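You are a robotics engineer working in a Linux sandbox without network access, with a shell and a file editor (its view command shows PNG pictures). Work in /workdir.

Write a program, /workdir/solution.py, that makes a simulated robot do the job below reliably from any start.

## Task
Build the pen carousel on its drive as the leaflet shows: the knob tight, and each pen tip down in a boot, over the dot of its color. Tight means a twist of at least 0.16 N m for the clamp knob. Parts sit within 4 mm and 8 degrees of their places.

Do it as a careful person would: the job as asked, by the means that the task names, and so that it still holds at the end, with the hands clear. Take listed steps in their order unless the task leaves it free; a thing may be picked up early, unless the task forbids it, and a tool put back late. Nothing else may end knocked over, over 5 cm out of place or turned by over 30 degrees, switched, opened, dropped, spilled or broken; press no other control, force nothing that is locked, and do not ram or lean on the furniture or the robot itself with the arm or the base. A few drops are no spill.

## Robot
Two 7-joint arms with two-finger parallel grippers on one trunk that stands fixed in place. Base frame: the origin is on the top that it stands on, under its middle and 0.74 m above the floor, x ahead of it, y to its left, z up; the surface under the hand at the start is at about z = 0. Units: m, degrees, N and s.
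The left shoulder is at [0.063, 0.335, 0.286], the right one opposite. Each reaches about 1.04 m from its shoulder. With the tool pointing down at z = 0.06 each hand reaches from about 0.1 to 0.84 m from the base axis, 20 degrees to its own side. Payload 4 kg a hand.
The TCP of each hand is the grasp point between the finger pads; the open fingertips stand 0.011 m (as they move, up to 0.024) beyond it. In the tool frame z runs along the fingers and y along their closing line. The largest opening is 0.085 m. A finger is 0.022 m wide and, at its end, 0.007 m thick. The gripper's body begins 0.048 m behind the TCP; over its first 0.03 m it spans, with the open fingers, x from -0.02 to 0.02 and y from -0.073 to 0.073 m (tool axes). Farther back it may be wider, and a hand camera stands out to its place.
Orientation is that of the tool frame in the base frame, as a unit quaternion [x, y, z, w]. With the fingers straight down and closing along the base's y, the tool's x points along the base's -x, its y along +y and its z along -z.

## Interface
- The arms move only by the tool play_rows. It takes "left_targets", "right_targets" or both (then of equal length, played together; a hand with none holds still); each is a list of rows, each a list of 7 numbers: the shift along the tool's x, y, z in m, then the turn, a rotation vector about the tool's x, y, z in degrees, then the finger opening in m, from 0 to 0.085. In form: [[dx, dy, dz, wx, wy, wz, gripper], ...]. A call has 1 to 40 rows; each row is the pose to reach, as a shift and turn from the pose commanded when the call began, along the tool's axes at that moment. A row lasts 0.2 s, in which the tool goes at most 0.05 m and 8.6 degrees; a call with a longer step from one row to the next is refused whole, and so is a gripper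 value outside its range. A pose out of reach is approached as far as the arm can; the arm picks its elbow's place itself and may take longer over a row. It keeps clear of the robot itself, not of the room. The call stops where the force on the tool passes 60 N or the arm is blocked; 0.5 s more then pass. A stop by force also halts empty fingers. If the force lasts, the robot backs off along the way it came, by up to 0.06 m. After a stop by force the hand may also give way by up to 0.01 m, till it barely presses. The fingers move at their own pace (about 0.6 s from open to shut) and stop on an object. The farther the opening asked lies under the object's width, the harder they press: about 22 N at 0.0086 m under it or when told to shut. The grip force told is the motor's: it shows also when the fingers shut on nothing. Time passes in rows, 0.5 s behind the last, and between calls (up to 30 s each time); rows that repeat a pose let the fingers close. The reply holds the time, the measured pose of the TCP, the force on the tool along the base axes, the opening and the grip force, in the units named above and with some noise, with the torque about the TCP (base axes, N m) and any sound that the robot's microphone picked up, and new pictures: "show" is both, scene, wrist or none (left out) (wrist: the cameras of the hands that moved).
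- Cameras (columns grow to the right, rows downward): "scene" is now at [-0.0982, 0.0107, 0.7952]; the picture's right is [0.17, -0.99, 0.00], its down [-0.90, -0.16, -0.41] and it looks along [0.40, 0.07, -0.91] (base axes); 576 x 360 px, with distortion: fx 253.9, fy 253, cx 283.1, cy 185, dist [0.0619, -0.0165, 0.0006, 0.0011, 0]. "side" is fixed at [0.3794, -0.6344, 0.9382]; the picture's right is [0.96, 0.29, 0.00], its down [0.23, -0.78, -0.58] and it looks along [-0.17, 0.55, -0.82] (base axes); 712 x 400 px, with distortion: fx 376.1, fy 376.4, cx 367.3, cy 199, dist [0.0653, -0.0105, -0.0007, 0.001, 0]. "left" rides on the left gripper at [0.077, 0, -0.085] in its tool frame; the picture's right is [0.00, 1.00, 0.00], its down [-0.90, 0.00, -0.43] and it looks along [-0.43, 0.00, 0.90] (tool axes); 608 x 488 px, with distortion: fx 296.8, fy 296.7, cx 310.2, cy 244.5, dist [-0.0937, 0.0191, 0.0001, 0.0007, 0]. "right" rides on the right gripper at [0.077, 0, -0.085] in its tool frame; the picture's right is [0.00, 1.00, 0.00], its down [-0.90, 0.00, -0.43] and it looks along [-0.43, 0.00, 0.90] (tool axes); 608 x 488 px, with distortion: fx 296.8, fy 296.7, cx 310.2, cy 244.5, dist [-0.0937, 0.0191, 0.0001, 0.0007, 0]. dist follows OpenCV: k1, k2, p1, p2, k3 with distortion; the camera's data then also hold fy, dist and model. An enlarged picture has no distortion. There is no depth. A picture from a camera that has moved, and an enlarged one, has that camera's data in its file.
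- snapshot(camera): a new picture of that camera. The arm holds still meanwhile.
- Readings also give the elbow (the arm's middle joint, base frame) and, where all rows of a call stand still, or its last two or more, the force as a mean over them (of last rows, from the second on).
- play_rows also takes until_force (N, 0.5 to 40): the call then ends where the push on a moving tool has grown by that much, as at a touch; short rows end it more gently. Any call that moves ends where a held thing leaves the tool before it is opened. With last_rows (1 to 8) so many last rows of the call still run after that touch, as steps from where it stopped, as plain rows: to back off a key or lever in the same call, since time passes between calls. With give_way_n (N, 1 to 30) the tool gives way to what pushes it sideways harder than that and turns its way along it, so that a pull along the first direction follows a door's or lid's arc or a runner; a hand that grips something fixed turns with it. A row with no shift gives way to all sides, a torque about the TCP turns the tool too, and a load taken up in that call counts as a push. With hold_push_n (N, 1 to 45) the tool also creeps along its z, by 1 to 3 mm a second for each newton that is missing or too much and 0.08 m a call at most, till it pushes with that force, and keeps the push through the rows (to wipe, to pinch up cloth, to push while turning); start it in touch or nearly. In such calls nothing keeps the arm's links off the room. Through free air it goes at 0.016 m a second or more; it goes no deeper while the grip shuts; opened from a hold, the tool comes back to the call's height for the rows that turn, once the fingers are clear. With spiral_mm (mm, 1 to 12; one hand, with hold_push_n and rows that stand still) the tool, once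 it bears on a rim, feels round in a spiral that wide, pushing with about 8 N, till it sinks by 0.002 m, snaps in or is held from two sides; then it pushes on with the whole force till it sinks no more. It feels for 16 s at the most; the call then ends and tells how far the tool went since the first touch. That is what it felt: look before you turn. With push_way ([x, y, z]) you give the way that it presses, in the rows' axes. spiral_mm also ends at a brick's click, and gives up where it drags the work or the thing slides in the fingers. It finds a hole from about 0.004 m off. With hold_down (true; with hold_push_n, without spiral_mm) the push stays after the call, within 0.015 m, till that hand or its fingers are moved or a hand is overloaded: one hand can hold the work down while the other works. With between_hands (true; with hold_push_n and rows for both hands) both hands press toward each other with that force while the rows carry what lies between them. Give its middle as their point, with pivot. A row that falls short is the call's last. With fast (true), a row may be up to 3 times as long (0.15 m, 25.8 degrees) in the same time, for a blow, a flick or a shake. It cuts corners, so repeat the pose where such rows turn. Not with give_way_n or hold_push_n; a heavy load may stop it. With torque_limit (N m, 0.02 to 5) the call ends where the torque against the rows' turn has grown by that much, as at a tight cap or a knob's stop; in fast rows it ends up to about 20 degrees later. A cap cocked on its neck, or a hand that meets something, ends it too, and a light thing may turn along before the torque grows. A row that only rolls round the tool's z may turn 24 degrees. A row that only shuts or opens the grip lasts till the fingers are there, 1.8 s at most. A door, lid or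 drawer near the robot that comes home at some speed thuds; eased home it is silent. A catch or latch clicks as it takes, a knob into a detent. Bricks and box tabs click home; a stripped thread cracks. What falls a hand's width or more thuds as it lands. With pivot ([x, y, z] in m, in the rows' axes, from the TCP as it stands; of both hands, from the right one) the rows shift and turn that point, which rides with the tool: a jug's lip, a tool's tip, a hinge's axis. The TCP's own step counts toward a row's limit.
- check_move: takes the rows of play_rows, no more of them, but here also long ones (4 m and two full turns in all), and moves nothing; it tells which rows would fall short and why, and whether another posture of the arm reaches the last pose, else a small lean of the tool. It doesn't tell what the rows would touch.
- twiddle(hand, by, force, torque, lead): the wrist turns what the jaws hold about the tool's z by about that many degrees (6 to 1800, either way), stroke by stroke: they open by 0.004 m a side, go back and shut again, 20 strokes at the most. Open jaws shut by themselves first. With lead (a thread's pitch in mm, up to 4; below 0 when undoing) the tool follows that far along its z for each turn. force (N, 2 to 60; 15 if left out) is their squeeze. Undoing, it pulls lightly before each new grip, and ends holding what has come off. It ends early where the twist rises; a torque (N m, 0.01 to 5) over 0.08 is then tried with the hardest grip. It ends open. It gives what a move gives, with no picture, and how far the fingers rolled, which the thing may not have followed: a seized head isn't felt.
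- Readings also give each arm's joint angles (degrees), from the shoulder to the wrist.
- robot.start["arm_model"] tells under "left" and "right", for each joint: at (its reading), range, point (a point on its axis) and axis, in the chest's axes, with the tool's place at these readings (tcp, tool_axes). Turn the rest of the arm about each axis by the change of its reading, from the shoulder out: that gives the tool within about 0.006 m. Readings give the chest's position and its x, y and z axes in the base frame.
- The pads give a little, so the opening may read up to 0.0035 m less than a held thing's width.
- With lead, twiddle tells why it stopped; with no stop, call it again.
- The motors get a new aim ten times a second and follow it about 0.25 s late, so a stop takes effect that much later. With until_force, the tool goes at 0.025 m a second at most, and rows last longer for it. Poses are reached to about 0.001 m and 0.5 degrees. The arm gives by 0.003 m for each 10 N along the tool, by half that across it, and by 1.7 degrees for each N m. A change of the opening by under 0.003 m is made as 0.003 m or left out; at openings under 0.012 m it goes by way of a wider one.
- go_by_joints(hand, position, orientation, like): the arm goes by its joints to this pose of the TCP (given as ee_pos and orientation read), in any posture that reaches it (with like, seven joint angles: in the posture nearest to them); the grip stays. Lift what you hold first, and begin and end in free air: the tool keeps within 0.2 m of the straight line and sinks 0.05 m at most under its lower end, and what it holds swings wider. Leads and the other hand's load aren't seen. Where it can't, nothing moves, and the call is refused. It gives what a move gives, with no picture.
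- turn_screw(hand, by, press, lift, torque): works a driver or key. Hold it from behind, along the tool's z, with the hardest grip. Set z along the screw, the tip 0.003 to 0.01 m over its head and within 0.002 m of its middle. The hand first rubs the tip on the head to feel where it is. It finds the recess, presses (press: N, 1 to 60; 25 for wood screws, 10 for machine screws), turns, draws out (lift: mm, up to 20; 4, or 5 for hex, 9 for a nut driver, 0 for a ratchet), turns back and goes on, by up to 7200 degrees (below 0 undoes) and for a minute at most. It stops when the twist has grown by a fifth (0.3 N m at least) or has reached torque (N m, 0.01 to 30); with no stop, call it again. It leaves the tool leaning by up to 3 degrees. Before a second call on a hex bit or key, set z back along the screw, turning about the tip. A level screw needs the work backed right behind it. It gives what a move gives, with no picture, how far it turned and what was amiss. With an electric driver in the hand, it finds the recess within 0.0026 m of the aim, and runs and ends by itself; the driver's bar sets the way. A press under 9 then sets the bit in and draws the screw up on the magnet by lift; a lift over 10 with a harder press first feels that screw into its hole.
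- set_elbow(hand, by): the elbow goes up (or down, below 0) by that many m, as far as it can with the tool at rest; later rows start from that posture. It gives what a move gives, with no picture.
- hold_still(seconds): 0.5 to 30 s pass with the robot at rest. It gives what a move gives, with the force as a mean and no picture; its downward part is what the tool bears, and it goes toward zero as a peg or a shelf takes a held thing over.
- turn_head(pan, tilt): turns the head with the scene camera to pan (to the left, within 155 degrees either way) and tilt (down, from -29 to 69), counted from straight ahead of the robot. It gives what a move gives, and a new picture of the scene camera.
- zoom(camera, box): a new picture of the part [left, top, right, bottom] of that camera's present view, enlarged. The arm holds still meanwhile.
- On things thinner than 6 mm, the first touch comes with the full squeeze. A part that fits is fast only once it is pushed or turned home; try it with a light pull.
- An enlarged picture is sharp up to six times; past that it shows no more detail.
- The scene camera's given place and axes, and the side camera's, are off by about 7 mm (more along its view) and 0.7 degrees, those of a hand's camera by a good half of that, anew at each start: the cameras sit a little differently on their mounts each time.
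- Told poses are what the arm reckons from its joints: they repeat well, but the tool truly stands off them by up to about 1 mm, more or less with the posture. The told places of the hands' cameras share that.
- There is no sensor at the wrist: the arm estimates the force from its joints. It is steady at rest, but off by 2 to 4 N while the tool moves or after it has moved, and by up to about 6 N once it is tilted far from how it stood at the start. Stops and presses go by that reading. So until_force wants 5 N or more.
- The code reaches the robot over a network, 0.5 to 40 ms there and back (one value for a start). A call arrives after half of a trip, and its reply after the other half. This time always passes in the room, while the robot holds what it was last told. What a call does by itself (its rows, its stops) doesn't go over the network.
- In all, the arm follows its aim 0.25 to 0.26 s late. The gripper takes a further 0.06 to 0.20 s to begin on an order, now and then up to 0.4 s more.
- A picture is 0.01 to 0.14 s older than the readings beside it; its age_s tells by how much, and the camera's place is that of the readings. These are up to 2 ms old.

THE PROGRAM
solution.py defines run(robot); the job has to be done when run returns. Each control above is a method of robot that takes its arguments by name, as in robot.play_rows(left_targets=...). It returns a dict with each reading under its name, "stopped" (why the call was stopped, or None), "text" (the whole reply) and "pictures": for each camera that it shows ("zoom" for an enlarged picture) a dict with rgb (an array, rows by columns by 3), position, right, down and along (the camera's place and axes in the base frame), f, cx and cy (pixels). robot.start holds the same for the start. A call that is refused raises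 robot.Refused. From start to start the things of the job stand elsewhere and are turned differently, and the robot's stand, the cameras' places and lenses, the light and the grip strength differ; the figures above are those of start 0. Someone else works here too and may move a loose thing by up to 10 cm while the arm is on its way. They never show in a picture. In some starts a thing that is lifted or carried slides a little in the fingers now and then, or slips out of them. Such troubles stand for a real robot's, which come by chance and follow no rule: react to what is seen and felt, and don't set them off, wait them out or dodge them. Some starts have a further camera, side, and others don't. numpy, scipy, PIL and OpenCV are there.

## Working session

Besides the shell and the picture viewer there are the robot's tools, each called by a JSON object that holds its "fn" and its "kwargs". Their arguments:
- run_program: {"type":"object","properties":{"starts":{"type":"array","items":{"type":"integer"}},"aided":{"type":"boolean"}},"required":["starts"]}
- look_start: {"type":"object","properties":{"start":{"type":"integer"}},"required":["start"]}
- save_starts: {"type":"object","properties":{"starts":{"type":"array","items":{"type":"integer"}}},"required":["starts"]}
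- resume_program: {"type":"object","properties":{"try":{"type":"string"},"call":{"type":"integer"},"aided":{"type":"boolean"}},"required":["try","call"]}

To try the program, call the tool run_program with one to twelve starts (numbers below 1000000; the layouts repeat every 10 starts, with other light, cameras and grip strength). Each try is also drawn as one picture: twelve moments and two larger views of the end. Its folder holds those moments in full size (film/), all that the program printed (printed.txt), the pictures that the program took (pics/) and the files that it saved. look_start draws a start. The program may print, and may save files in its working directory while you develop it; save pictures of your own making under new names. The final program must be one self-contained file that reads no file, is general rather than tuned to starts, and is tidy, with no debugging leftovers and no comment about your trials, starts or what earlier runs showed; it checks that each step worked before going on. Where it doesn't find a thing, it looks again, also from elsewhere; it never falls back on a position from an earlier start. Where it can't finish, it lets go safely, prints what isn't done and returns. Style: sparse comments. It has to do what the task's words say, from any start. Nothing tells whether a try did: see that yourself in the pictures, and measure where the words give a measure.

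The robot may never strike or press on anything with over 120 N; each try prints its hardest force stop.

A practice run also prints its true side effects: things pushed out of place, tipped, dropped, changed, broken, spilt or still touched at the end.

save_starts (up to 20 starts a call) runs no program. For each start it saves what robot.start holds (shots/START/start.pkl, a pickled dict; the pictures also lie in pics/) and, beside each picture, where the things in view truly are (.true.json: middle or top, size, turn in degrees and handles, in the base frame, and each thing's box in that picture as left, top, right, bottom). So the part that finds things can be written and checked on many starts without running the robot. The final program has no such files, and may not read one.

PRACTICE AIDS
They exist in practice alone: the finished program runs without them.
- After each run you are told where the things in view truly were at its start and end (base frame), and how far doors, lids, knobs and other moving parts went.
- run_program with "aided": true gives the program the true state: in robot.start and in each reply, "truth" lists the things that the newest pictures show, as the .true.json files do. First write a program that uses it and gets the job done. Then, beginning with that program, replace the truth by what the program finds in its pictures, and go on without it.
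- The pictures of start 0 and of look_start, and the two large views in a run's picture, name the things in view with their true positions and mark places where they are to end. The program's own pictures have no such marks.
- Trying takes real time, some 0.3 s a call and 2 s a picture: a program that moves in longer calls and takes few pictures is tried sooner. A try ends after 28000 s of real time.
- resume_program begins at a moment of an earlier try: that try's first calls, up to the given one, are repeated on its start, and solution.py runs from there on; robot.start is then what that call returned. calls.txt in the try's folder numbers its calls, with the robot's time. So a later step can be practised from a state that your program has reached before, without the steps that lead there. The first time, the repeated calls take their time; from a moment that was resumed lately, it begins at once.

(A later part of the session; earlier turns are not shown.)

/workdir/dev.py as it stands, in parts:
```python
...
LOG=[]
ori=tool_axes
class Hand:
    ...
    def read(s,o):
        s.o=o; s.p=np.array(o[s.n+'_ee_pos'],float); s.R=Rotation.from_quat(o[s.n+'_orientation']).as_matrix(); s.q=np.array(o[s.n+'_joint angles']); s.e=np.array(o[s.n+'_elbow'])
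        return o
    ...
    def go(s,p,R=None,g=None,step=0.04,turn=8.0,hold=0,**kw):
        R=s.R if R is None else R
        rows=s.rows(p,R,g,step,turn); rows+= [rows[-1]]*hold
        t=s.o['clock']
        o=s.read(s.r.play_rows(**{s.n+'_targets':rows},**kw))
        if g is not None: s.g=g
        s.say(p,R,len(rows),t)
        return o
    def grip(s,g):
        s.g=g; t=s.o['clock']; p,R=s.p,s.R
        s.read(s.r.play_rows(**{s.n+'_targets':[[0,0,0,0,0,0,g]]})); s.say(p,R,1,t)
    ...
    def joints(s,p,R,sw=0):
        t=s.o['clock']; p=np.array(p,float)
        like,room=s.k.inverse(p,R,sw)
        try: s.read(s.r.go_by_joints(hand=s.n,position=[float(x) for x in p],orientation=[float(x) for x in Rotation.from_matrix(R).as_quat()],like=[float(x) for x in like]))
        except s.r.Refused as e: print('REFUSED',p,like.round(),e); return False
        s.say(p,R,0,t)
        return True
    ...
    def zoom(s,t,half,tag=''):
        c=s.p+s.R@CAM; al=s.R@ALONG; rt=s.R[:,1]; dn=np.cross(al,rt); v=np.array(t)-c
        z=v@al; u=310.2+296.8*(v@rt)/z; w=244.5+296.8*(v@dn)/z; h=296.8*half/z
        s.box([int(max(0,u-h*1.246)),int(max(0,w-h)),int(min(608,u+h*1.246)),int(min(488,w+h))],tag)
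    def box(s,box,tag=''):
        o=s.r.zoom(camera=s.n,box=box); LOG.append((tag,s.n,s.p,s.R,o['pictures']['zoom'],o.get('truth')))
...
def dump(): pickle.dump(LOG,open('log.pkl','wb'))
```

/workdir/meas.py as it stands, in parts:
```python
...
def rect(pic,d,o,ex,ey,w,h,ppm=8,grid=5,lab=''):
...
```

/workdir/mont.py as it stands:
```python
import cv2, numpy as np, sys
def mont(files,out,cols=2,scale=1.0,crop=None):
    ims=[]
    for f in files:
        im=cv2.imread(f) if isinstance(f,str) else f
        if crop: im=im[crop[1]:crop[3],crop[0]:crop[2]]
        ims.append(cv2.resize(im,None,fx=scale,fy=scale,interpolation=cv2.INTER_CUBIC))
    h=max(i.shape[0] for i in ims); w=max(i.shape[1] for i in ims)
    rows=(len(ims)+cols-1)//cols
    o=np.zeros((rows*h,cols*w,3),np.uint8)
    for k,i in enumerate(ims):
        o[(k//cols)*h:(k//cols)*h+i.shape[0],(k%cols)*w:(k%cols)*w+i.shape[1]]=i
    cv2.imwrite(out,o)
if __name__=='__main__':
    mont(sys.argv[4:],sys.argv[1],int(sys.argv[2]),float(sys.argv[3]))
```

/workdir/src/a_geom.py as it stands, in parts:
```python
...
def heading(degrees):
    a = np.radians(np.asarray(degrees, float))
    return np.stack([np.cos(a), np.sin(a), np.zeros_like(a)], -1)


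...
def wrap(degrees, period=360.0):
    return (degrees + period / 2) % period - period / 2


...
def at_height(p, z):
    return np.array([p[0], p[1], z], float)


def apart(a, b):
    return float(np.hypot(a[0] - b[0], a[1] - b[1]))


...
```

View /workdir/v/a.png

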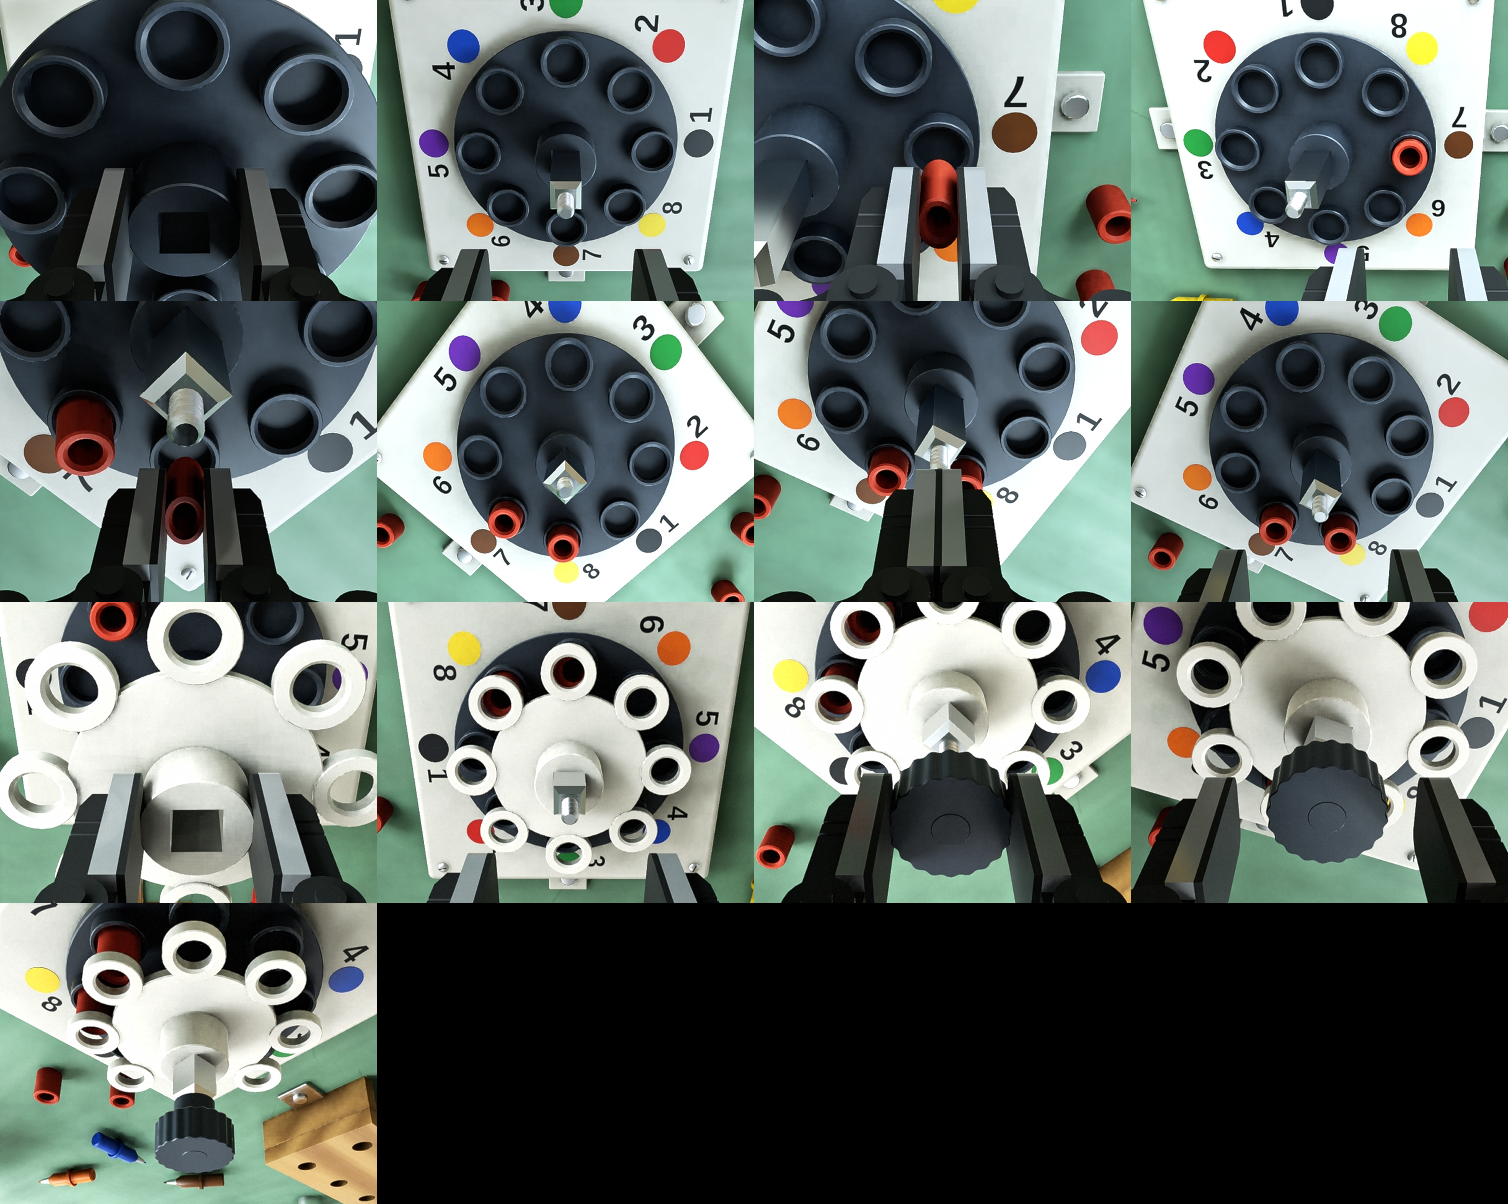

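```bash
cd /workdir
cat > t1.py <<'E'
def run(robot):
    L=Hand(robot,'left'); R=Hand(robot,'right')
    D=np.array([0.3167,-0.0248,0]); Z=np.array([0,0,1.])
    def pick(H,p,az,z,w,hov=0.12,g=0):
        p=np.array([p[0],p[1],0.]); H.joints(p+Z*hov,ori(az)); H.go(p+Z*(z+0.02),g=w); H.go(p+Z*z,step=0.01); H.grip(g); H.go(p+Z*0.16)
    def put(H,p,az,z0,z1,w,f=12,tag=''):
        H.joints(p+Z*0.16,ori(az)); H.go(p+Z*z0,ori(az)); H.box([200,180,420,356],tag); H.go(p+Z*z1,ori(az),step=0.005,until_force=f)
        H.grip(w); H.go(H.p*[1,1,0]+Z*0.16)
    R.joints([0.33,-0.2,0.2],ori(0)); R.grip(0.02)
    L.joints([0.35,0.22,0.2],ori(-90,-75)); L.zoom([0.35,-0.2,0.29],0.14,'side')
    R.joints([0.33,-0.2,0.2],ori(90)); L.zoom([0.35,-0.2,0.29],0.14,'side')
    R.grip(0.045); L.zoom([0.35,-0.2,0.23],0.07,'side')
    R.joints([0.31,-0.58,0.4],ori(-45))
    pick(L,[0.405,0.199],-60,0.033,0.04); put(L,D,-90,0.142,0.055,0.04,tag='wheel')
    for k,b,az in ((2,[0.199,0.152],-90),(3,[0.177,0.023],-45),(4,[0.301,0.347],0)):
        pick(L,b,0,0.033,0.035,g=0.0135); put(L,D+heading(45*k)*0.042,az,0.085,0.06,0.022,f=8,tag='boot')
    L.joints([0.39,0.31,0.42],ori(0))
    A=ori(-5,25); s=np.array([0.17,-0.339,0.0095]); off=0.0175*A[:,2]
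    R.joints(s-off+Z*0.12,A); R.go(s-off+Z*0.02,g=0.04); R.go(s-off,step=0.005,until_force=8); R.grip(0); R.go(s-off+Z*0.15)
    A=ori(50,25); s=D+Z*0.0095; off=0.0175*A[:,2]
    R.joints(s-off+Z*0.15,A); R.go(s-off+Z*0.106); R.box([200,180,420,356],'sleeve'); R.go(s-off+Z*0.075,step=0.005,until_force=8); R.grip(0.035); R.go(s-off+Z*0.15)
    pick(R,[0.464,-0.334],46,0.033,0.04); put(R,D,90,0.142,0.095,0.04,tag='guide')
    dump()
E
cat src/a_geom.py dev.py t1.py > solution.py
```

```text
(no output)
```

{"fn": "run_program", "kwargs": {"starts": [3], "aided": true}}

```text
start 3: the program ran to its end; ended at 140 s after 76 calls; force stops 0; side effects: none; picture: runs/008_start3/film.png
truly, at the start (base frame, m): carousel wheel middle [0.405, 0.199, 0.012], turned 120.0 degrees; rubber boot middle [0.205, -0.071, 0.01], turned -69.0 degrees; rubber boot middle [0.301, 0.347, 0.01], turned 62.0 degrees; rubber boot middle [0.361, 0.085, 0.01], turned -155.0 degrees; rubber boot middle [0.199, 0.152, 0.01], turned 98.0 degrees; rubber boot middle [0.177, 0.023, 0.01], turned 50.0 degrees; rubber boot middle [0.522, -0.124, 0.01], turned 162.0 degrees; rubber boot middle [0.406, 0.086, 0.01], turned 79.0 degrees; rubber boot middle [0.175, -0.034, 0.01], turned 33.0 degrees; spacer sleeve middle [0.17, -0.339, 0.009], turned -120.0 degrees; pen guide middle [0.464, -0.334, 0.01], turned 136.0 degrees; black plotter pen middle [0.475, -0.042, 0.008], turned 96.0 degrees; red plotter pen middle [0.358, -0.173, 0.008], turned -1.0 degrees; green plotter pen middle [0.322, -0.387, 0.008], turned 129.0 degrees; blue plotter pen middle [0.134, -0.126, 0.008], turned 174.0 degrees; purple plotter pen middle [0.21, -0.416, 0.008], turned 90.0 degrees
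truly, at the end (base frame, m): carousel wheel middle [0.343, 0.25, 0.012], turned 123.0 degrees; rubber boot middle [0.205, -0.071, 0.01], turned -69.0 degrees; rubber boot middle [0.274, -0.026, 0.036], turned 62.0 degrees; rubber boot middle [0.361, 0.085, 0.01], turned -155.0 degrees; rubber boot middle [0.317, 0.017, 0.036], turned 9.0 degrees; rubber boot middle [0.287, 0.004, 0.036], turned 6.0 degrees; rubber boot middle [0.522, -0.124, 0.01], turned 162.0 degrees; rubber boot middle [0.406, 0.086, 0.01], turned 79.0 degrees; rubber boot middle [0.175, -0.034, 0.01], turned 33.0 degrees; spacer sleeve middle [0.316, -0.025, 0.038], turned -58.0 degrees; pen guide middle [0.316, -0.025, 0.056], turned 180.0 degrees; black plotter pen middle [0.475, -0.042, 0.008], turned 96.0 degrees; red plotter pen middle [0.358, -0.173, 0.008], turned -1.0 degrees; green plotter pen middle [0.322, -0.387, 0.008], turned 129.0 degrees; blue plotter pen middle [0.134, -0.126, 0.008], turned 174.0 degrees; purple plotter pen middle [0.21, -0.416, 0.008], turned 90.0 degrees
783 -0.3393  0.026 ] e [0.9 0.3 0.6] [-0.  -0.2 -0. ] q [ -6.  37.  -0. 144.   0.  24.  -0.] F [-2.0, -0.5, -1.5] w 0.0404 0.2
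r 1 t 1.1 [ 0.1785 -0.3393  0.0264] e [0.2 0.  0.4] [0. 0. 0.] q [ -6.  37.  -0. 144.   0.  24.  -0.] F [-1.5, -0.6, 0.2] w 0.0248 42.6
r 4 t 1.3 [ 0.1761 -0.3388  0.175 ] e [-1.3  0.8 -0.4] [-0.  -0.1 -0.1] q [ -6.   8.  -1. 135.   0.  63.   0.] F [-1.6, -1.7, -1.8] w 0.0248 43.1
r 0 t 3.1 [ 0.3216 -0.0187  0.1749] e [ 0.1  0.4 -0.5] [ 0.2  0.2 -0.1] q [49. 39. -2. 81.  1. 85. -1.] F [-0.1, -1.2, -0.9] w 0.0248 42.3
r 2 t 0.9 [ 0.3211 -0.0199  0.1319] e [-0.4 -0.8  0.5] [-0.2 -0.1  0. ] q [49. 42. -2. 84.  1. 79. -1.] F [-1.2, -1.2, -0.3] w 0.0248 43.0
r 7 t 1.9 [ 0.3212 -0.0191  0.1003] e [-0.3  0.  -0.1] [0. 0. 0.] q [49. 45. -2. 85.  1. 75. -1.] F [-0.7, -0.4, -1.3] w 0.0248 43.0
r 1 t 0.9 [ 0.3212 -0.0191  0.1002] e [ 0.   0.  -0.1] [0. 0. 0.] q [49. 45. -2. 85.  1. 75. -1.] F [-1.0, -0.6, -1.2] w 0.0356 0.1
r 2 t 0.9 [ 0.3226 -0.019   0.1759] e [1.1 0.1 0.5] [ 0.1 -0.1 -0. ] q [48. 39. -2. 81.  1. 85. -1.] F [-1.2, -1.5, -0.8] w 0.0356 0.0
r 0 t 3.1 [ 0.4634 -0.3347  0.1199] e [-0.6 -0.7 -0.1] [ 0.  -0.1  0. ] q [ -1.  27.  -0. 110.   0.  42.  47.] F [-2.9, -1.7, -0.6] w 0.0356 0.0
r 2 t 0.9 [ 0.4645 -0.3336  0.0532] e [0.5 0.4 0.2] [0.1 0.2 0. ] q [ -1.  35.  -0. 114.   0.  31.  46.] F [-0.6, -0.5, 0.3] w 0.0404 0.0
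r 3 t 1.1 [ 0.4639 -0.3334  0.0328] e [-0.1  0.6 -0.2] [-0.1 -0.2 -0. ] q [ -1.  38.  -1. 114.   0.  28.  46.] F [-0.5, -1.0, -1.1] w 0.0404 0.1
r 1 t 1.0 [ 0.4637 -0.3334  0.0326] e [-0.2  0.  -0.2] [0. 0. 0.] q [ -1.  38.  -0. 115.   0.  28.  46.] F [-0.8, -1.1, -1.1] w 0.028 43.5
r 4 t 1.3 [ 0.464  -0.3342  0.1607] e [ 0.  -0.2  0.7] [0. 0. 0.] q [ -2.  23.  -1. 107.   1.  50.  46.] F [0.5, -1.9, -1.0] w 0.028 42.8
r 0 t 2.8 [ 0.3163 -0.0247  0.1604] e [-0.4  0.1  0.4] [-0.  -0.2 -0.1] q [ 48.  22.  -3. 108.   2.  49.  39.] F [-1.2, 0.0, -1.3] w 0.028 43.1
r 1 t 0.7 [ 0.3167 -0.0245  0.1413] e [ 0.   0.3 -0.7] [-0.  -0.2 -0.1] q [ 48.  24.  -3. 110.   2.  46.  38.] F [-1.8, 0.4, -1.4] w 0.028 42.5
r 10 t 2.6 [ 0.3164 -0.0248  0.0951] e [-0.3  0.   0.1] [0.1 0.1 0.4] q [ 48.  29.  -3. 113.   2.  38.  39.] F [-4.4, 1.1, -2.3] w 0.028 42.7
r 1 t 0.9 [ 0.3167 -0.0253  0.0949] e [ 0.3 -0.5 -0.2] [0. 0. 0.] q [ 47.  29.  -3. 113.   2.  38.  39.] F [-3.2, 0.0, -1.4] w 0.0404 0.0
r 2 t 0.9 [ 0.3176 -0.0251  0.1606] e [0.9 0.2 0.6] [ 0.1 -0.1 -0. ] q [ 48.  22.  -2. 108.   1.  49.  40.] F [0.9, 0.8, -1.7] w 0.0404 0.1
```

```bash
cd /workdir; sed -e 's/q \[[^]]*\]//' -e 's/the commanded.*//' runs/008_start3/printed.txt | cut -c1-150 | sed -n 7,22p; cat > m1.py <<'E'
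from meas import *
L=pickle.load(open('runs/008_start3/log.pkl','rb')); x=np.load('cal5.npy'); d=x[5:11]
for l in L[:5]: print(l[0],l[5][0]['centre'])
z=np.zeros(6)
ims=[rect(L[0][4],z,[0.33,-0.2,0.3],[1,0,0],[0,0,1],110,130,2,10,'z0=100 behind tcp'),rect(L[1][4],z,[0.33,-0.2,0.3],[1,0,0],[0,0,1],110,130,2,10),rect(L[2][4],z,[0.33,-0.2,0.22],[1,0,0],[0,0,1],70,52,5,10,'z0=20')]
ims+=[cv2.resize(L[k][4]['rgb'][:,:,::-1],None,fx=0.7,fy=0.7) for k in (4,7)]
a=np.hstack(ims[:3]); b=np.hstack(ims[3:]); o=np.zeros((a.shape[0]+b.shape[0],a.shape[1],3),np.uint8); o[:a.shape[0]]=a; o[a.shape[0]:,:b.shape[1]]=b
cv2.imwrite('v/a.png',o)
E
python3 m1.py
```

```text
l 0 t 17.4 [0.4053 0.1986 0.1203] e [ 0.3 -0.4  0.3] [-0.2 -0.1 -0. ]  F [-1.1, 1.2, -0.6] w 0.0852 0.1
l 2 t 0.9 [0.4043 0.1998 0.0527] e [-0.7  0.8 -0.3] [ 0.2  0.  -0.1]  F [-1.8, -0.2, -0.4] w 0.0404 0.0
l 2 t 0.9 [0.4052 0.1987 0.0328] e [ 0.2 -0.3 -0.2] [-0.2 -0.  -0. ]  F [-2.0, 0.9, -0.2] w 0.0404 0.1
l 1 t 1.2 [0.4052 0.1987 0.0326] e [ 0.   0.  -0.2] [0. 0. 0.]  F [-2.0, 0.9, -0.1] w 0.0 28.6
l 4 t 1.3 [0.4051 0.1985 0.1605] e [ 0.1 -0.5  0.5] [-0.1 -0.1  0. ]  F [-1.0, 1.5, -1.0] w 0.0 28.9
l 0 t 2.1 [ 0.3161 -0.0254  0.1593] e [-0.6 -0.6 -0.7] [-0.1  0.1 -0.2]  F [-1.6, 1.6, -0.7] w 0.0 28.7
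l 1 t 0.7 [ 0.3168 -0.0238  0.1426] e [0.1 1.  0.6] [-0.   0.2 -0.2]  F [-0.5, 0.6, 0.1] w 0.0 28.8
l 18 t 1.8 [ 0.3176 -0.0243  0.1252] e [ 0.9  0.5 70.2] [-0.2 -0.  -0.2]  F [-0.6, 0.7, 0.5] w 0.0 28.9 stopped in row 6 (left hand): the force on the
l 1 t 1.1 [ 0.3174 -0.0243  0.1251] e [-0.2  0.  -0.1] [ 0.2 -0.1  0.3]  F [-1.1, 2.1, -0.5] w 0.04 0.1
l 1 t 0.7 [ 0.3167 -0.0247  0.1602] e [-0.7 -0.4  0.2] [-0.1 -0.1 -0. ]  F [-0.8, 1.2, -1.2] w 0.04 0.0
l 0 t 5.1 [0.1989 0.1523 0.12  ] e [-0.1  0.3  0. ] [0.1 0.  0. ]  F [-1.6, 0.3, 0.5] w 0.04 0.0
l 2 t 3.0 [0.1988 0.1518 0.0524] e [-0.2 -0.2 -0.6] [-0.   0.3  0. ]  F [-1.2, 1.9, 0.5] w 0.0348 0.0
l 2 t 3.4 [0.2    0.1514 0.0343] e [ 1.  -0.6  1.3] [ 0.  -0.2 -0. ]  F [0.3, 1.7, -0.6] w 0.0348 0.0
l 1 t 0.9 [0.1998 0.1514 0.034 ] e [-0.2  0.  -0.3] [-0.  -0.1 -0. ]  F [0.2, 1.2, -0.9] w 0.0136 4.5
l 4 t 1.3 [0.1986 0.153  0.16  ] e [-0.4  1.   0. ] [-0.2 -0.1 -0. ]  F [-0.5, 0.9, -1.7] w 0.0136 4.3
l 0 t 9.2 [0.317  0.0176 0.1599] e [ 0.3  0.4 -0.1] [-0.   0.2 -0. ]  F [-2.3, 0.8, -1.4] w 0.0136 4.3
side [0.405, 0.199, 0.012]
side [0.405, 0.199, 0.012]
side [0.405, 0.199, 0.012]
wheel [0.343, 0.25, 0.012]
boot [0.343, 0.25, 0.012]
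```

View /workdir/v/a.png

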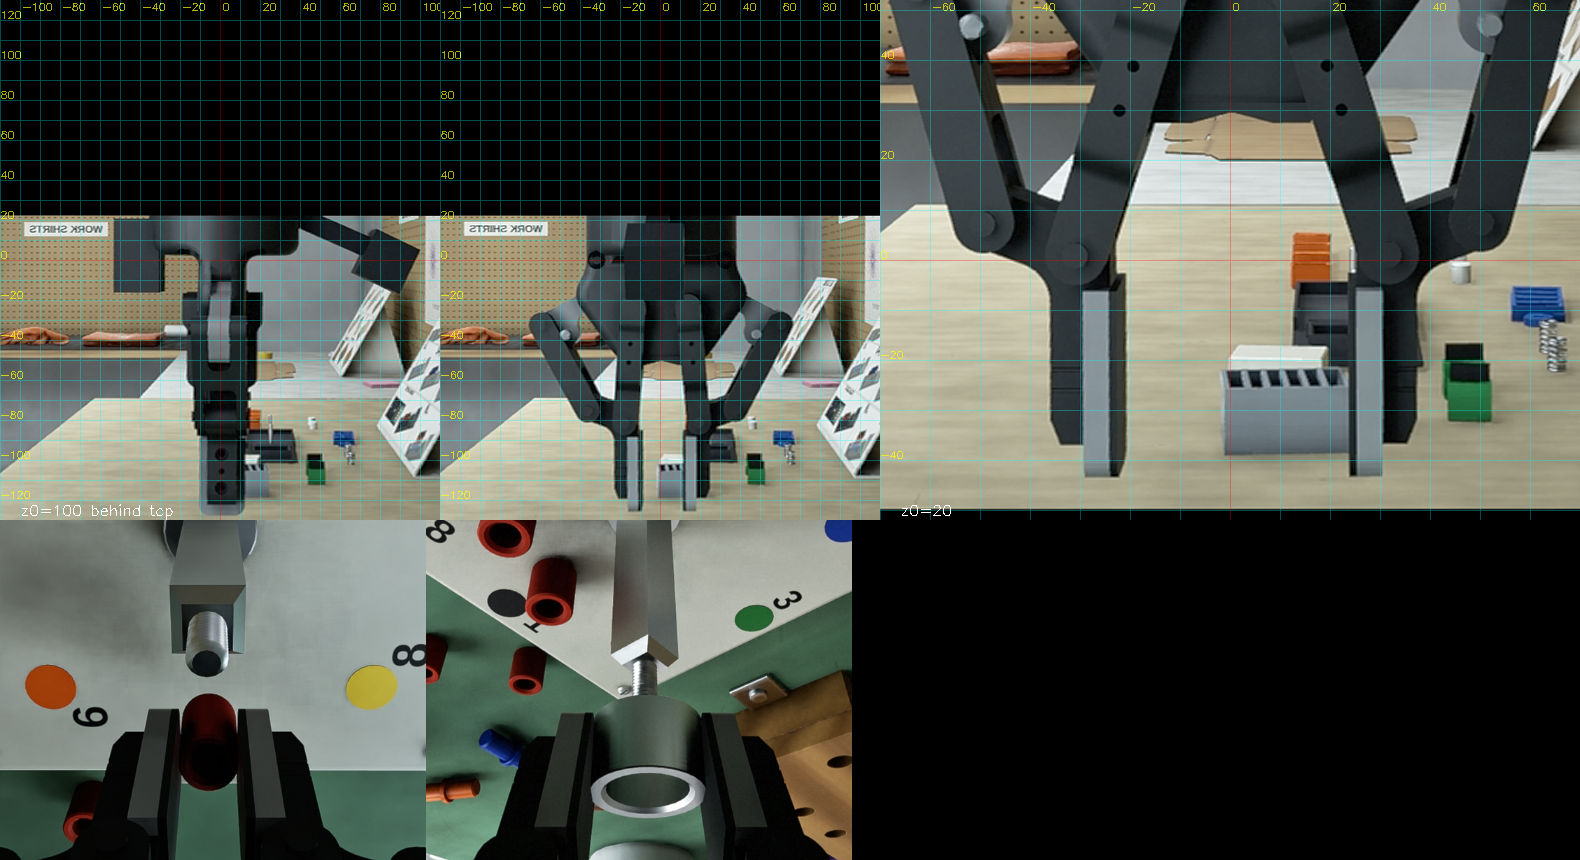

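```bash
cd /workdir
cat > t1.py <<'E'
def run(robot):
    L=Hand(robot,'left'); R=Hand(robot,'right')
    D=np.array([0.3167,-0.0248,0]); Z=np.array([0,0,1.])
    def pick(H,p,az,z,w,hov=0.12,g=0,name=None):
        p=np.array([p[0],p[1],0.]); H.joints(p+Z*hov,ori(az)); H.go(p+Z*(z+0.04),g=w)
        if name:
            H.box([200,180,420,356],'pre')
            t=min([t for t in LOG[-1][5] if t['name']==name],key=lambda t:apart(t['centre'],p)); print(t['centre'],p); p=at_height(t['centre'],0)
            if name[0] in 'cp': az+=wrap(t['yaw']-az,90)
            H.go(p+Z*(z+0.03),ori(az))
        H.go(p+Z*z,step=0.01); H.grip(g); H.go(p+Z*0.16)
    def put(H,p,az,z0,z1,w,f=12,tag=''):
        H.joints(p+Z*0.16,ori(az)); H.go(p+Z*z0,ori(az)); H.go(p+Z*z1,ori(az),step=0.005,until_force=f)
        H.grip(w); H.go(H.p*[1,1,0]+Z*0.16)
    R.joints([0.31,-0.58,0.4],ori(-45))
    pick(L,[0.405,0.199],-60,0.033,0.04,name='carousel wheel'); put(L,D,-90,0.142,0.055,0.04,tag='wheel')
    for k,b,az in ((2,[0.199,0.152],-90),(3,[0.177,0.023],-45),(4,[0.301,0.347],0)):
        pick(L,b,-30,0.033,0.035,g=0.012,name='rubber boot'); put(L,D+heading(45*k)*0.042,az,0.085,0.06,0.022,f=8,tag='boot')
    L.joints([0.39,0.31,0.42],ori(0))
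    A=ori(-5,25); s=np.array([0.17,-0.339,0.0095]); off=0.0175*A[:,2]
    R.joints(s-off+Z*0.12,A); R.go(s-off+Z*0.02,g=0.04); R.go(s-off,step=0.005,until_force=8); R.grip(0); R.go(s-off+Z*0.15)
    A=ori(50,25); s=D+Z*0.0095; off=0.0175*A[:,2]
    R.joints(s-off+Z*0.15,A); R.go(s-off+Z*0.106); R.go(s-off+Z*0.05,step=0.005,until_force=8); R.grip(0.035); R.go(s-off+Z*0.15)
    pick(R,[0.464,-0.334],46,0.033,0.04,name='pen guide'); put(R,D,90,0.142,0.095,0.04,tag='guide')
    pick(R,[0.4735,0.0321],90,0.036,0.045)
    R.joints(D+Z*0.17,ori(-50)); R.go(D+Z*0.145); R.go(D+Z*0.12,step=0.002,until_force=6)
    def roll(by,g,dz=0,**kw):
        n=int(math.ceil(abs(by)/20)); t=R.o['clock']; R0=R.R; p=R.p
        o=R.read(robot.play_rows(right_targets=[[0,0,dz*k/n,0,0,by*k/n,g] for k in range(1,n+1)],**kw))
        print('roll',by,'t %.1f'%(o['clock']-t),R.p,R.q.round(),o['right_ft_force'],o['right_ft_torque'],o['right_width'],o['stopped'],o.get('sound'))
        return o['stopped']
    R.joints(R.p,ori(150))
    for i in range(16):
        if roll(200,0,0.00055,torque_limit=0.25): break
        R.grip(0.04); roll(-200,0.04); R.grip(0)
    for i in range(2):
        o=R.read(robot.hold_still(seconds=0.6)); print(o['right_ft_torque'],o['right_ft_force'])
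        R.grip(0.04)
    R.go(R.p*[1,1,0]+Z*0.2,g=0.05); R.joints([0.31,-0.58,0.4],ori(-45))
    tip=np.array([0.4371,-0.155,0.0085]); d=heading(-91.0); tau=57
    A=ori(-91,-tau); corner=at_height(tip-d*(0.055-0.0075),0.0015); p=corner+0.011*A[:,0]-0.0243*A[:,2]
    L.joints(p+Z*0.1,A); L.go(p+Z*0.03,g=0.03); L.box([200,180,420,356],'pen'); L.go(p,step=0.005,until_force=8); L.grip(0); L.box([200,180,420,356],'pen')
    loc=L.R.T@(tip-L.p); ax=L.R.T@d; print(loc,ax)
    L.go(p+Z*0.15); L.box([200,180,420,356],'pen')
    B=ori(135,90-tau); print(B@ax)
    hole=D+heading(135)*0.042
    L.joints(hole+Z*0.13-B@loc,B); L.go(hole+Z*0.085-B@loc,B); L.box([200,180,420,356],'pen')
    L.go(hole+Z*0.036-B@loc,B,step=0.005,until_force=8); print(L.p+L.R@loc); L.box([200,180,420,356],'pen')
    L.grip(0.018); L.go(L.p+Z*0.05); L.zoom(D+Z*0.07,0.06,'pen')
    dump()
E
cat src/a_geom.py dev.py t1.py > solution.py
```

```text
(no output)
```

{"fn": "run_program", "kwargs": {"starts": [3], "aided": true}}

```text
start 3: the program ran to its end; ended at 221 s after 120 calls; force stops 0; side effects: none; picture: runs/009_start3/film.png
truly, at the start (base frame, m): carousel wheel middle [0.405, 0.199, 0.012], turned 120.0 degrees; rubber boot middle [0.205, -0.071, 0.01], turned -69.0 degrees; rubber boot middle [0.301, 0.347, 0.01], turned 62.0 degrees; rubber boot middle [0.361, 0.085, 0.01], turned -155.0 degrees; rubber boot middle [0.199, 0.152, 0.01], turned 98.0 degrees; rubber boot middle [0.177, 0.023, 0.01], turned 50.0 degrees; rubber boot middle [0.522, -0.124, 0.01], turned 162.0 degrees; rubber boot middle [0.406, 0.086, 0.01], turned 79.0 degrees; rubber boot middle [0.175, -0.034, 0.01], turned 33.0 degrees; spacer sleeve middle [0.17, -0.339, 0.009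], turned -120.0 degrees; pen guide middle [0.464, -0.334, 0.01], turned 136.0 degrees; black plotter pen middle [0.475, -0.042, 0.008], turned 96.0 degrees; red plotter pen middle [0.358, -0.173, 0.008], turned -1.0 degrees; green plotter pen middle [0.322, -0.387, 0.008], turned 129.0 degrees; blue plotter pen middle [0.134, -0.126, 0.008], turned 174.0 degrees; purple plotter pen middle [0.21, -0.416, 0.008], turned 90.0 degrees
truly, at the end (base frame, m): carousel wheel middle [0.316, -0.025, 0.041], turned 89.0 degrees; rubber boot middle [0.205, -0.071, 0.01], turned -69.0 degrees; rubber boot middle [0.301, 0.366, 0.008], turned -151.0 degrees; rubber boot middle [0.361, 0.085, 0.01], turned -155.0 degrees; rubber boot middle [0.316, 0.017, 0.043], turned 36.0 degrees; rubber boot middle [0.287, 0.005, 0.043], turned 34.0 degrees; rubber boot middle [0.522, -0.124, 0.01], turned 162.0 degrees; rubber boot middle [0.406, 0.086, 0.01], turned 79.0 degrees; rubber boot middle [0.175, -0.034, 0.01], turned 33.0 degrees; spacer sleeve middle [0.316, -0.025, 0.062], turned -65.0 degrees; pen guide middle [0.316, -0.025, 0.08], turned 180.0 degrees; black plotter pen middle [0.475, -0.042, 0.008], turned 96.0 degrees; red plotter pen middle [0.358, -0.173, 0.008], turned -1.0 degrees; green plotter pen middle [0.322, -0.387, 0.008], turned 129.0 degrees; blue plotter pen middle [0.134, -0.126, 0.008], turned 174.0 degrees; purple plotter pen middle [0.21, -0.416, 0.008], turned 90.0 degrees
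3162 -0.0256  0.1332] [ 45.  25.  -7. 110.   4.  45.  29.] [-2.4, -0.8, -0.6] [0.03, -0.12, -0.05] 0.03 stopped in row 4 (right hand): the torque grew by the amount asked; the commanded pose is now the measured one None
[0.07, -0.1, -0.05] [-1.7, -0.4, -0.9]
r 1 t 0.9 [ 0.3162 -0.0256  0.1332] e [0. 0. 0.] [-0.  -0.2  0. ] q [ 44.  25.  -7. 110.   4.  44.  29.] F [-1.3, 0.0, -0.9] w 0.0396 0.1
[0.08, -0.06, -0.03] [-1.1, 0.0, -1.1]
r 1 t 0.7 [ 0.3162 -0.0256  0.1331] e [0. 0. 0.] [0. 0. 0.] q [ 44.  25.  -7. 110.   4.  44.  29.] F [-1.2, -0.1, -0.9] w 0.0396 0.1
r 2 t 1.1 [ 0.3156 -0.0256  0.2005] e [-0.6  0.   0.5] [ 0.2 -0.2 -0. ] q [ 44.  19.  -8. 105.   3.  56.  30.] F [-0.8, 0.8, 0.0] w 0.0496 0.0
r 0 t 4.5 [ 0.3097 -0.5803  0.4003] e [-0.3 -0.3  0.3] [ 0.1 -0.1  0.2] q [-43.   5.   3.  84.  -0.  91.   1.] F [-0.5, -1.1, -3.2] w 0.0496 0.1
l 0 t 115.6 [ 0.4377 -0.0934  0.1237] e [-0.5 -0.3 -0.3] [ 0.2 -0.   0.1] q [ 21.  45.  -3. 113.  84. -49. -26.] F [-0.8, 0.5, -2.7] w 0.0216 0.0
l 2 t 0.9 [ 0.4393 -0.0936  0.054 ] e [ 1.1 -0.5  0. ] [-0.1 -0.   0.1] q [ 22.  55.  -2. 112.  77. -51. -15.] F [-0.6, 0.2, -1.7] w 0.0296 0.1
l 7 t 1.9 [ 0.4379 -0.0928  0.0243] e [-0.3  0.3  0.3] [ 0.1  0.1 -0. ] q [ 21.  59.  -2. 111.  75. -52. -11.] F [-0.3, 0.4, -1.3] w 0.0296 0.0
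l 1 t 1.1 [ 0.4378 -0.0928  0.0242] e [-0.1  0.  -0.1] [0. 0. 0.] q [ 21.  59.  -2. 111.  75. -52. -11.] F [-0.8, 0.5, -2.3] w 0.012 42.3
[ 0.0209 -0.0002  0.0607] [0.5466 0.0029 0.8374]
l 4 t 1.4 [ 0.4373 -0.0926  0.1745] e [-0.9  0.5  0.5] [ 0.1  0.1 -0. ] q [ 22.  38.  -2. 112.  90. -50. -37.] F [-1.1, 1.4, -1.5] w 0.012 42.6
[ 0.0004  0.0037 -1.    ]
REFUSED [0.2762 0.016  0.1922] [ 64.   4.   0. 139.  65.  11.  99.] it found no way there; nothing moved
l 19 t 4.3 [0.2767 0.0161 0.1465] e [ 0.5  0.1 -0.7] [-0.2 -0.1  0. ] q [ 70.  13.   8. 144. 140.  12.  24.] F [-0.5, 0.1, 0.0] w 0.012 42.6
l 10 t 1.4 [0.2768 0.0163 0.1366] e [ 0.6  0.3 38.4] [-0.4 -0.2 -0.1] q [ 57.  16.  -7. 145. 136.  17.  27.] F [-1.4, 0.9, -0.2] w 0.0116 42.9 stopped in row 4 (left hand): the force on the tool changed by as much as was asked; the commanded pose now lies on the row's line, as far along as the tool got
[0.2878 0.0048 0.0745]
l 1 t 1.4 [0.2773 0.0164 0.137 ] e [0.5 0.1 0.4] [ 0.1 -0.1  0. ] q [ 57.  16.  -7. 145. 136.  17.  28.] F [-0.2, 0.4, -0.8] w 0.0176 0.1
l 2 t 2.1 [0.2763 0.0164 0.1869] e [-1.   0.  -0.1] [-0.2  0.  -0.2] q [ 87.   5.  26. 141.  74.   7.  92.] F [-1.1, 1.7, -0.2] w 0.0176 0.0
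```

```bash
cd /workdir; sed -e 's/the commanded.*//' runs/009_start3/printed.txt | cut -c1-190 > /tmp/p.txt; grep -n "0.301" /tmp/p.txt | head -3; sed -n 33,46p /tmp/p.txt;  grep -B3 roll /tmp/p.txt | tail -22; python3 -c "
import pickle,cv2
from mont import mont
L=pickle.load(open('runs/009_start3/log.pkl','rb'))
mont([l[4]['rgb'][:,:,::-1] for l in L[3:]],'v/a.png',4,0.62)
"
```

```text
39:l 2 t 0.9 [0.3011 0.3473 0.0721] e [ 0.1  0.3 -0.9] [-0.1  0.  -0. ] q [ -5.  20.  -0. 142.  -0.  18.  35.] F [-1.2, 1.1, -0.3] w 0.0352 0.0
40:[0.301, 0.347, 0.01] [0.301 0.347 0.   ]
44:l 4 t 1.0 [0.3015 0.3471 0.1307] e [  0.5   0.1 -29.3] [ 0.3  0.2 -0.3] q [ -3.   9.   0. 137.   1.  34.  33.] F [-2.3, 1.2, -0.5] w 0.0116 0.1 stopped in row 4 (left hand): the held thing l
l 0 t 2.1 [0.2871 0.0045 0.1601] e [ 0.1 -0.4  0.1] [-0.1 -0.1 -0. ] q [ 55.  22.   0. 109.  -0.  49. -10.] F [-2.2, 1.3, -0.7] w 0.0136 4.8
l 2 t 1.0 [0.2875 0.0056 0.0851] e [0.5 0.7 0.1] [ 0.2  0.2 -0. ] q [ 55.  30.  -0. 114.   0.  36. -10.] F [-1.2, 1.9, 1.1] w 0.0136 4.3
l 6 t 2.0 [0.2863 0.0051 0.0636] e [-0.7  0.2  3.6] [ 0.   0.1 -0. ] q [ 55.  33.  -0. 115.   0.  32. -10.] F [-1.2, 0.6, 0.4] w 0.0136 5.2 stopped in row 6 (left hand): the force on the too
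l 1 t 0.9 [0.2863 0.0051 0.0635] e [ 0.   0.  -0.1] [0. 0. 0.] q [ 55.  33.  -0. 115.   0.  32. -10.] F [-1.1, 0.6, 0.2] w 0.022 0.1
l 3 t 1.1 [0.2857 0.0049 0.1608] e [-0.6 -0.2  0.8] [-0.  -0.1 -0. ] q [ 55.  22.  -1. 109.   0.  49. -10.] F [-0.8, 0.1, -0.3] w 0.022 0.1
l 0 t 3.3 [0.3008 0.3471 0.1204] e [-0.2  0.1  0.4] [-0.1 -0.1 -0.1] q [ -5.  11.  -0. 138.  -0.  31.  35.] F [-0.7, 1.3, -0.1] w 0.022 0.0
l 2 t 0.9 [0.3011 0.3473 0.0721] e [ 0.1  0.3 -0.9] [-0.1  0.  -0. ] q [ -5.  20.  -0. 142.  -0.  18.  35.] F [-1.2, 1.1, -0.3] w 0.0352 0.0
[0.301, 0.347, 0.01] [0.301 0.347 0.   ]
l 1 t 0.8 [0.3007 0.3465 0.063 ] e [-0.3 -0.5  0. ] [ 0.2 -0.2 -0.1] q [ -3.  22.   0. 143.   0.  15.  34.] F [-0.9, 2.1, 0.2] w 0.0352 0.0
l 4 t 1.3 [0.3008 0.3473 0.0335] e [-0.2  0.3  0.5] [0. 0. 0.] q [ -4.  29.   0. 144.   0.   7.  34.] F [-1.6, 1.0, -0.5] w 0.0352 0.1
l 1 t 0.9 [0.3008 0.3473 0.0334] e [ 0.   0.  -0.1] [ 0.1 -0.   0.6] q [ -4.  29.   0. 144.   0.   7.  34.] F [-0.3, 0.6, -0.9] w 0.012 17.2
l 4 t 1.0 [0.3015 0.3471 0.1307] e [  0.5   0.1 -29.3] [ 0.3  0.2 -0.3] q [ -3.   9.   0. 137.   1.  34.  33.] F [-2.3, 1.2, -0.5] w 0.0116 0.1 stopped in row 4 (left hand): the held thing l
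l 0 t 5.3 [ 0.275  -0.025   0.1596] e [ 0.3 -0.2 -0.4] [ 0.  -0.1 -0.2] q [ 58.  24.  -1. 105.   1.  50. -59.] F [-0.8, 1.4, -0.2] w 0.0116 0.0
l 2 t 0.9 [ 0.2741 -0.0249  0.0851] e [-0.6 -0.1  0.1] [ 0.  -0.1  0.3] q [ 58.  32.  -1. 110.   1.  38. -60.] F [-2.0, 0.9, -1.3] w 0.0116 0.0
r 1 t 0.7 [ 0.3173 -0.025   0.1456] e [ 0.6 -0.2  0.6] [-0.  -0.   0.1] q [ 51.  24.   2. 110.  -1.  46. -99.] F [-1.7, -0.3, 0.1] w 0.0296 42.3
r 13 t 2.1 [ 0.3166 -0.0248  0.1354] e [-0.1  0.  15.4] [-0.1  0.2 -0.1] q [ 51.  25.   2. 110.  -1.  45. -99.] F [-2.5, -0.8, 0.2] w 0.0296 43.1 stopped in row 8 (right hand): the force on 
r 0 t 10.8 [ 0.3163 -0.0244  0.1357] e [-0.3  0.4  0.3] [ 0.1 -0.  -0. ] q [ 50.  25.   1. 110.  -0.  45. 101.] F [-3.2, -1.3, -0.7] w 0.0296 42.7
roll 200 t 3.3 [ 0.3166 -0.0251  0.1347] [ 99.  52.  86. 112. -55.  73. -44.] [-0.9, -1.8, -1.6] [0.08, -0.07, -0.22] 0.0296 None None
r 1 t 0.9 [ 0.3168 -0.025   0.1345] e [ 0.2  0.1 -0.2] [-0.   0.   0.1] q [ 99.  52.  86. 112. -55.  73. -44.] F [-1.5, -0.9, -1.5] w 0.0408 0.0
roll -200 t 2.9 [ 0.3169 -0.0248  0.1346] [ 12.  38. -57. 109.  39.  55.  63.] [-0.9, 0.8, -1.6] [0.05, -0.12, -0.13] 0.0408 None None
r 1 t 0.9 [ 0.3165 -0.0253  0.1346] e [-0.4 -0.5  0. ] [-0.1  0.   0. ] q [ 12.  38. -57. 109.  39.  55.  63.] F [-1.4, -1.2, -0.6] w 0.03 43.0
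roll 200 t 4.7 [ 0.3159 -0.0249  0.1344] [ 99.  52.  86. 112. -55.  73. -44.] [-4.3, -2.1, -2.7] [0.27, -0.2, -0.08] 0.03 None None
r 1 t 0.9 [ 0.317  -0.0248  0.1345] e [1.1 0.1 0.1] [-0.  -0.   0.5] q [ 99.  52.  85. 112. -55.  73. -44.] F [-1.9, -0.9, -1.6] w 0.0404 0.1
roll -200 t 2.9 [ 0.3173 -0.025   0.1345] [ 12.  38. -57. 109.  39.  55.  63.] [-0.6, 0.0, -1.3] [0.15, -0.08, 0.07] 0.0404 None None
r 1 t 1.1 [ 0.317  -0.0253  0.1345] e [-0.3 -0.3  0. ] [0. 0. 0.] q [ 12.  38. -57. 109.  39.  55.  63.] F [-0.9, -1.3, -1.6] w 0.03 42.4
roll 200 t 2.8 [ 0.3156 -0.0243  0.134 ] [ 99.  52.  86. 112. -55.  73. -44.] [-4.5, -2.6, -2.9] [0.19, -0.07, -0.02] 0.03 None None
r 1 t 1.3 [ 0.3157 -0.0241  0.1341] e [0.1 0.2 0.1] [ 0.1 -0.2 -0. ] q [ 99.  52.  86. 112. -55.  73. -44.] F [-1.4, 0.5, -2.2] w 0.0396 0.1
roll -200 t 2.8 [ 0.317  -0.0253  0.1334] [ 12.  38. -57. 110.  39.  54.  62.] [-2.0, -0.5, -1.1] [0.19, -0.28, -0.08] 0.0396 None None
r 1 t 1.1 [ 0.3164 -0.0249  0.1335] e [-0.6  0.4  0.1] [-0.6  0.1 -0. ] q [ 13.  38. -56. 109.  39.  55.  62.] F [-2.7, -2.7, -0.8] w 0.0296 42.9
roll 200 t 3.3 [ 0.316  -0.0247  0.1333] [ 99.  52.  85. 112. -55.  73. -44.] [-1.1, -3.1, -1.8] [0.31, 0.26, 0.01] 0.0296 None None
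r 1 t 0.9 [ 0.317  -0.0249  0.1332] e [ 1.  -0.2 -0.1] [0. 0. 0.] q [ 99.  52.  85. 112. -55.  73. -44.] F [1.1, -0.8, -0.7] w 0.0404 0.1
roll -200 t 2.9 [ 0.3171 -0.0256  0.1332] [ 12.  38. -57. 109.  39.  55.  63.] [-1.3, -0.8, -2.3] [0.3, -0.23, -0.25] 0.0404 None None
r 1 t 1.1 [ 0.3169 -0.0255  0.1333] e [-0.2  0.1  0.1] [-0.2  0.1  0. ] q [ 12.  38. -57. 109.  39.  55.  63.] F [-2.6, -2.9, -0.2] w 0.03 42.7
roll 200 t 2.2 [ 0.3162 -0.0256  0.1332] [ 45.  25.  -7. 110.   4.  45.  29.] [-2.4, -0.8, -0.6] [0.03, -0.12, -0.05] 0.03 stopped in row 4 (right hand): the torque grew by the amount asked;
```

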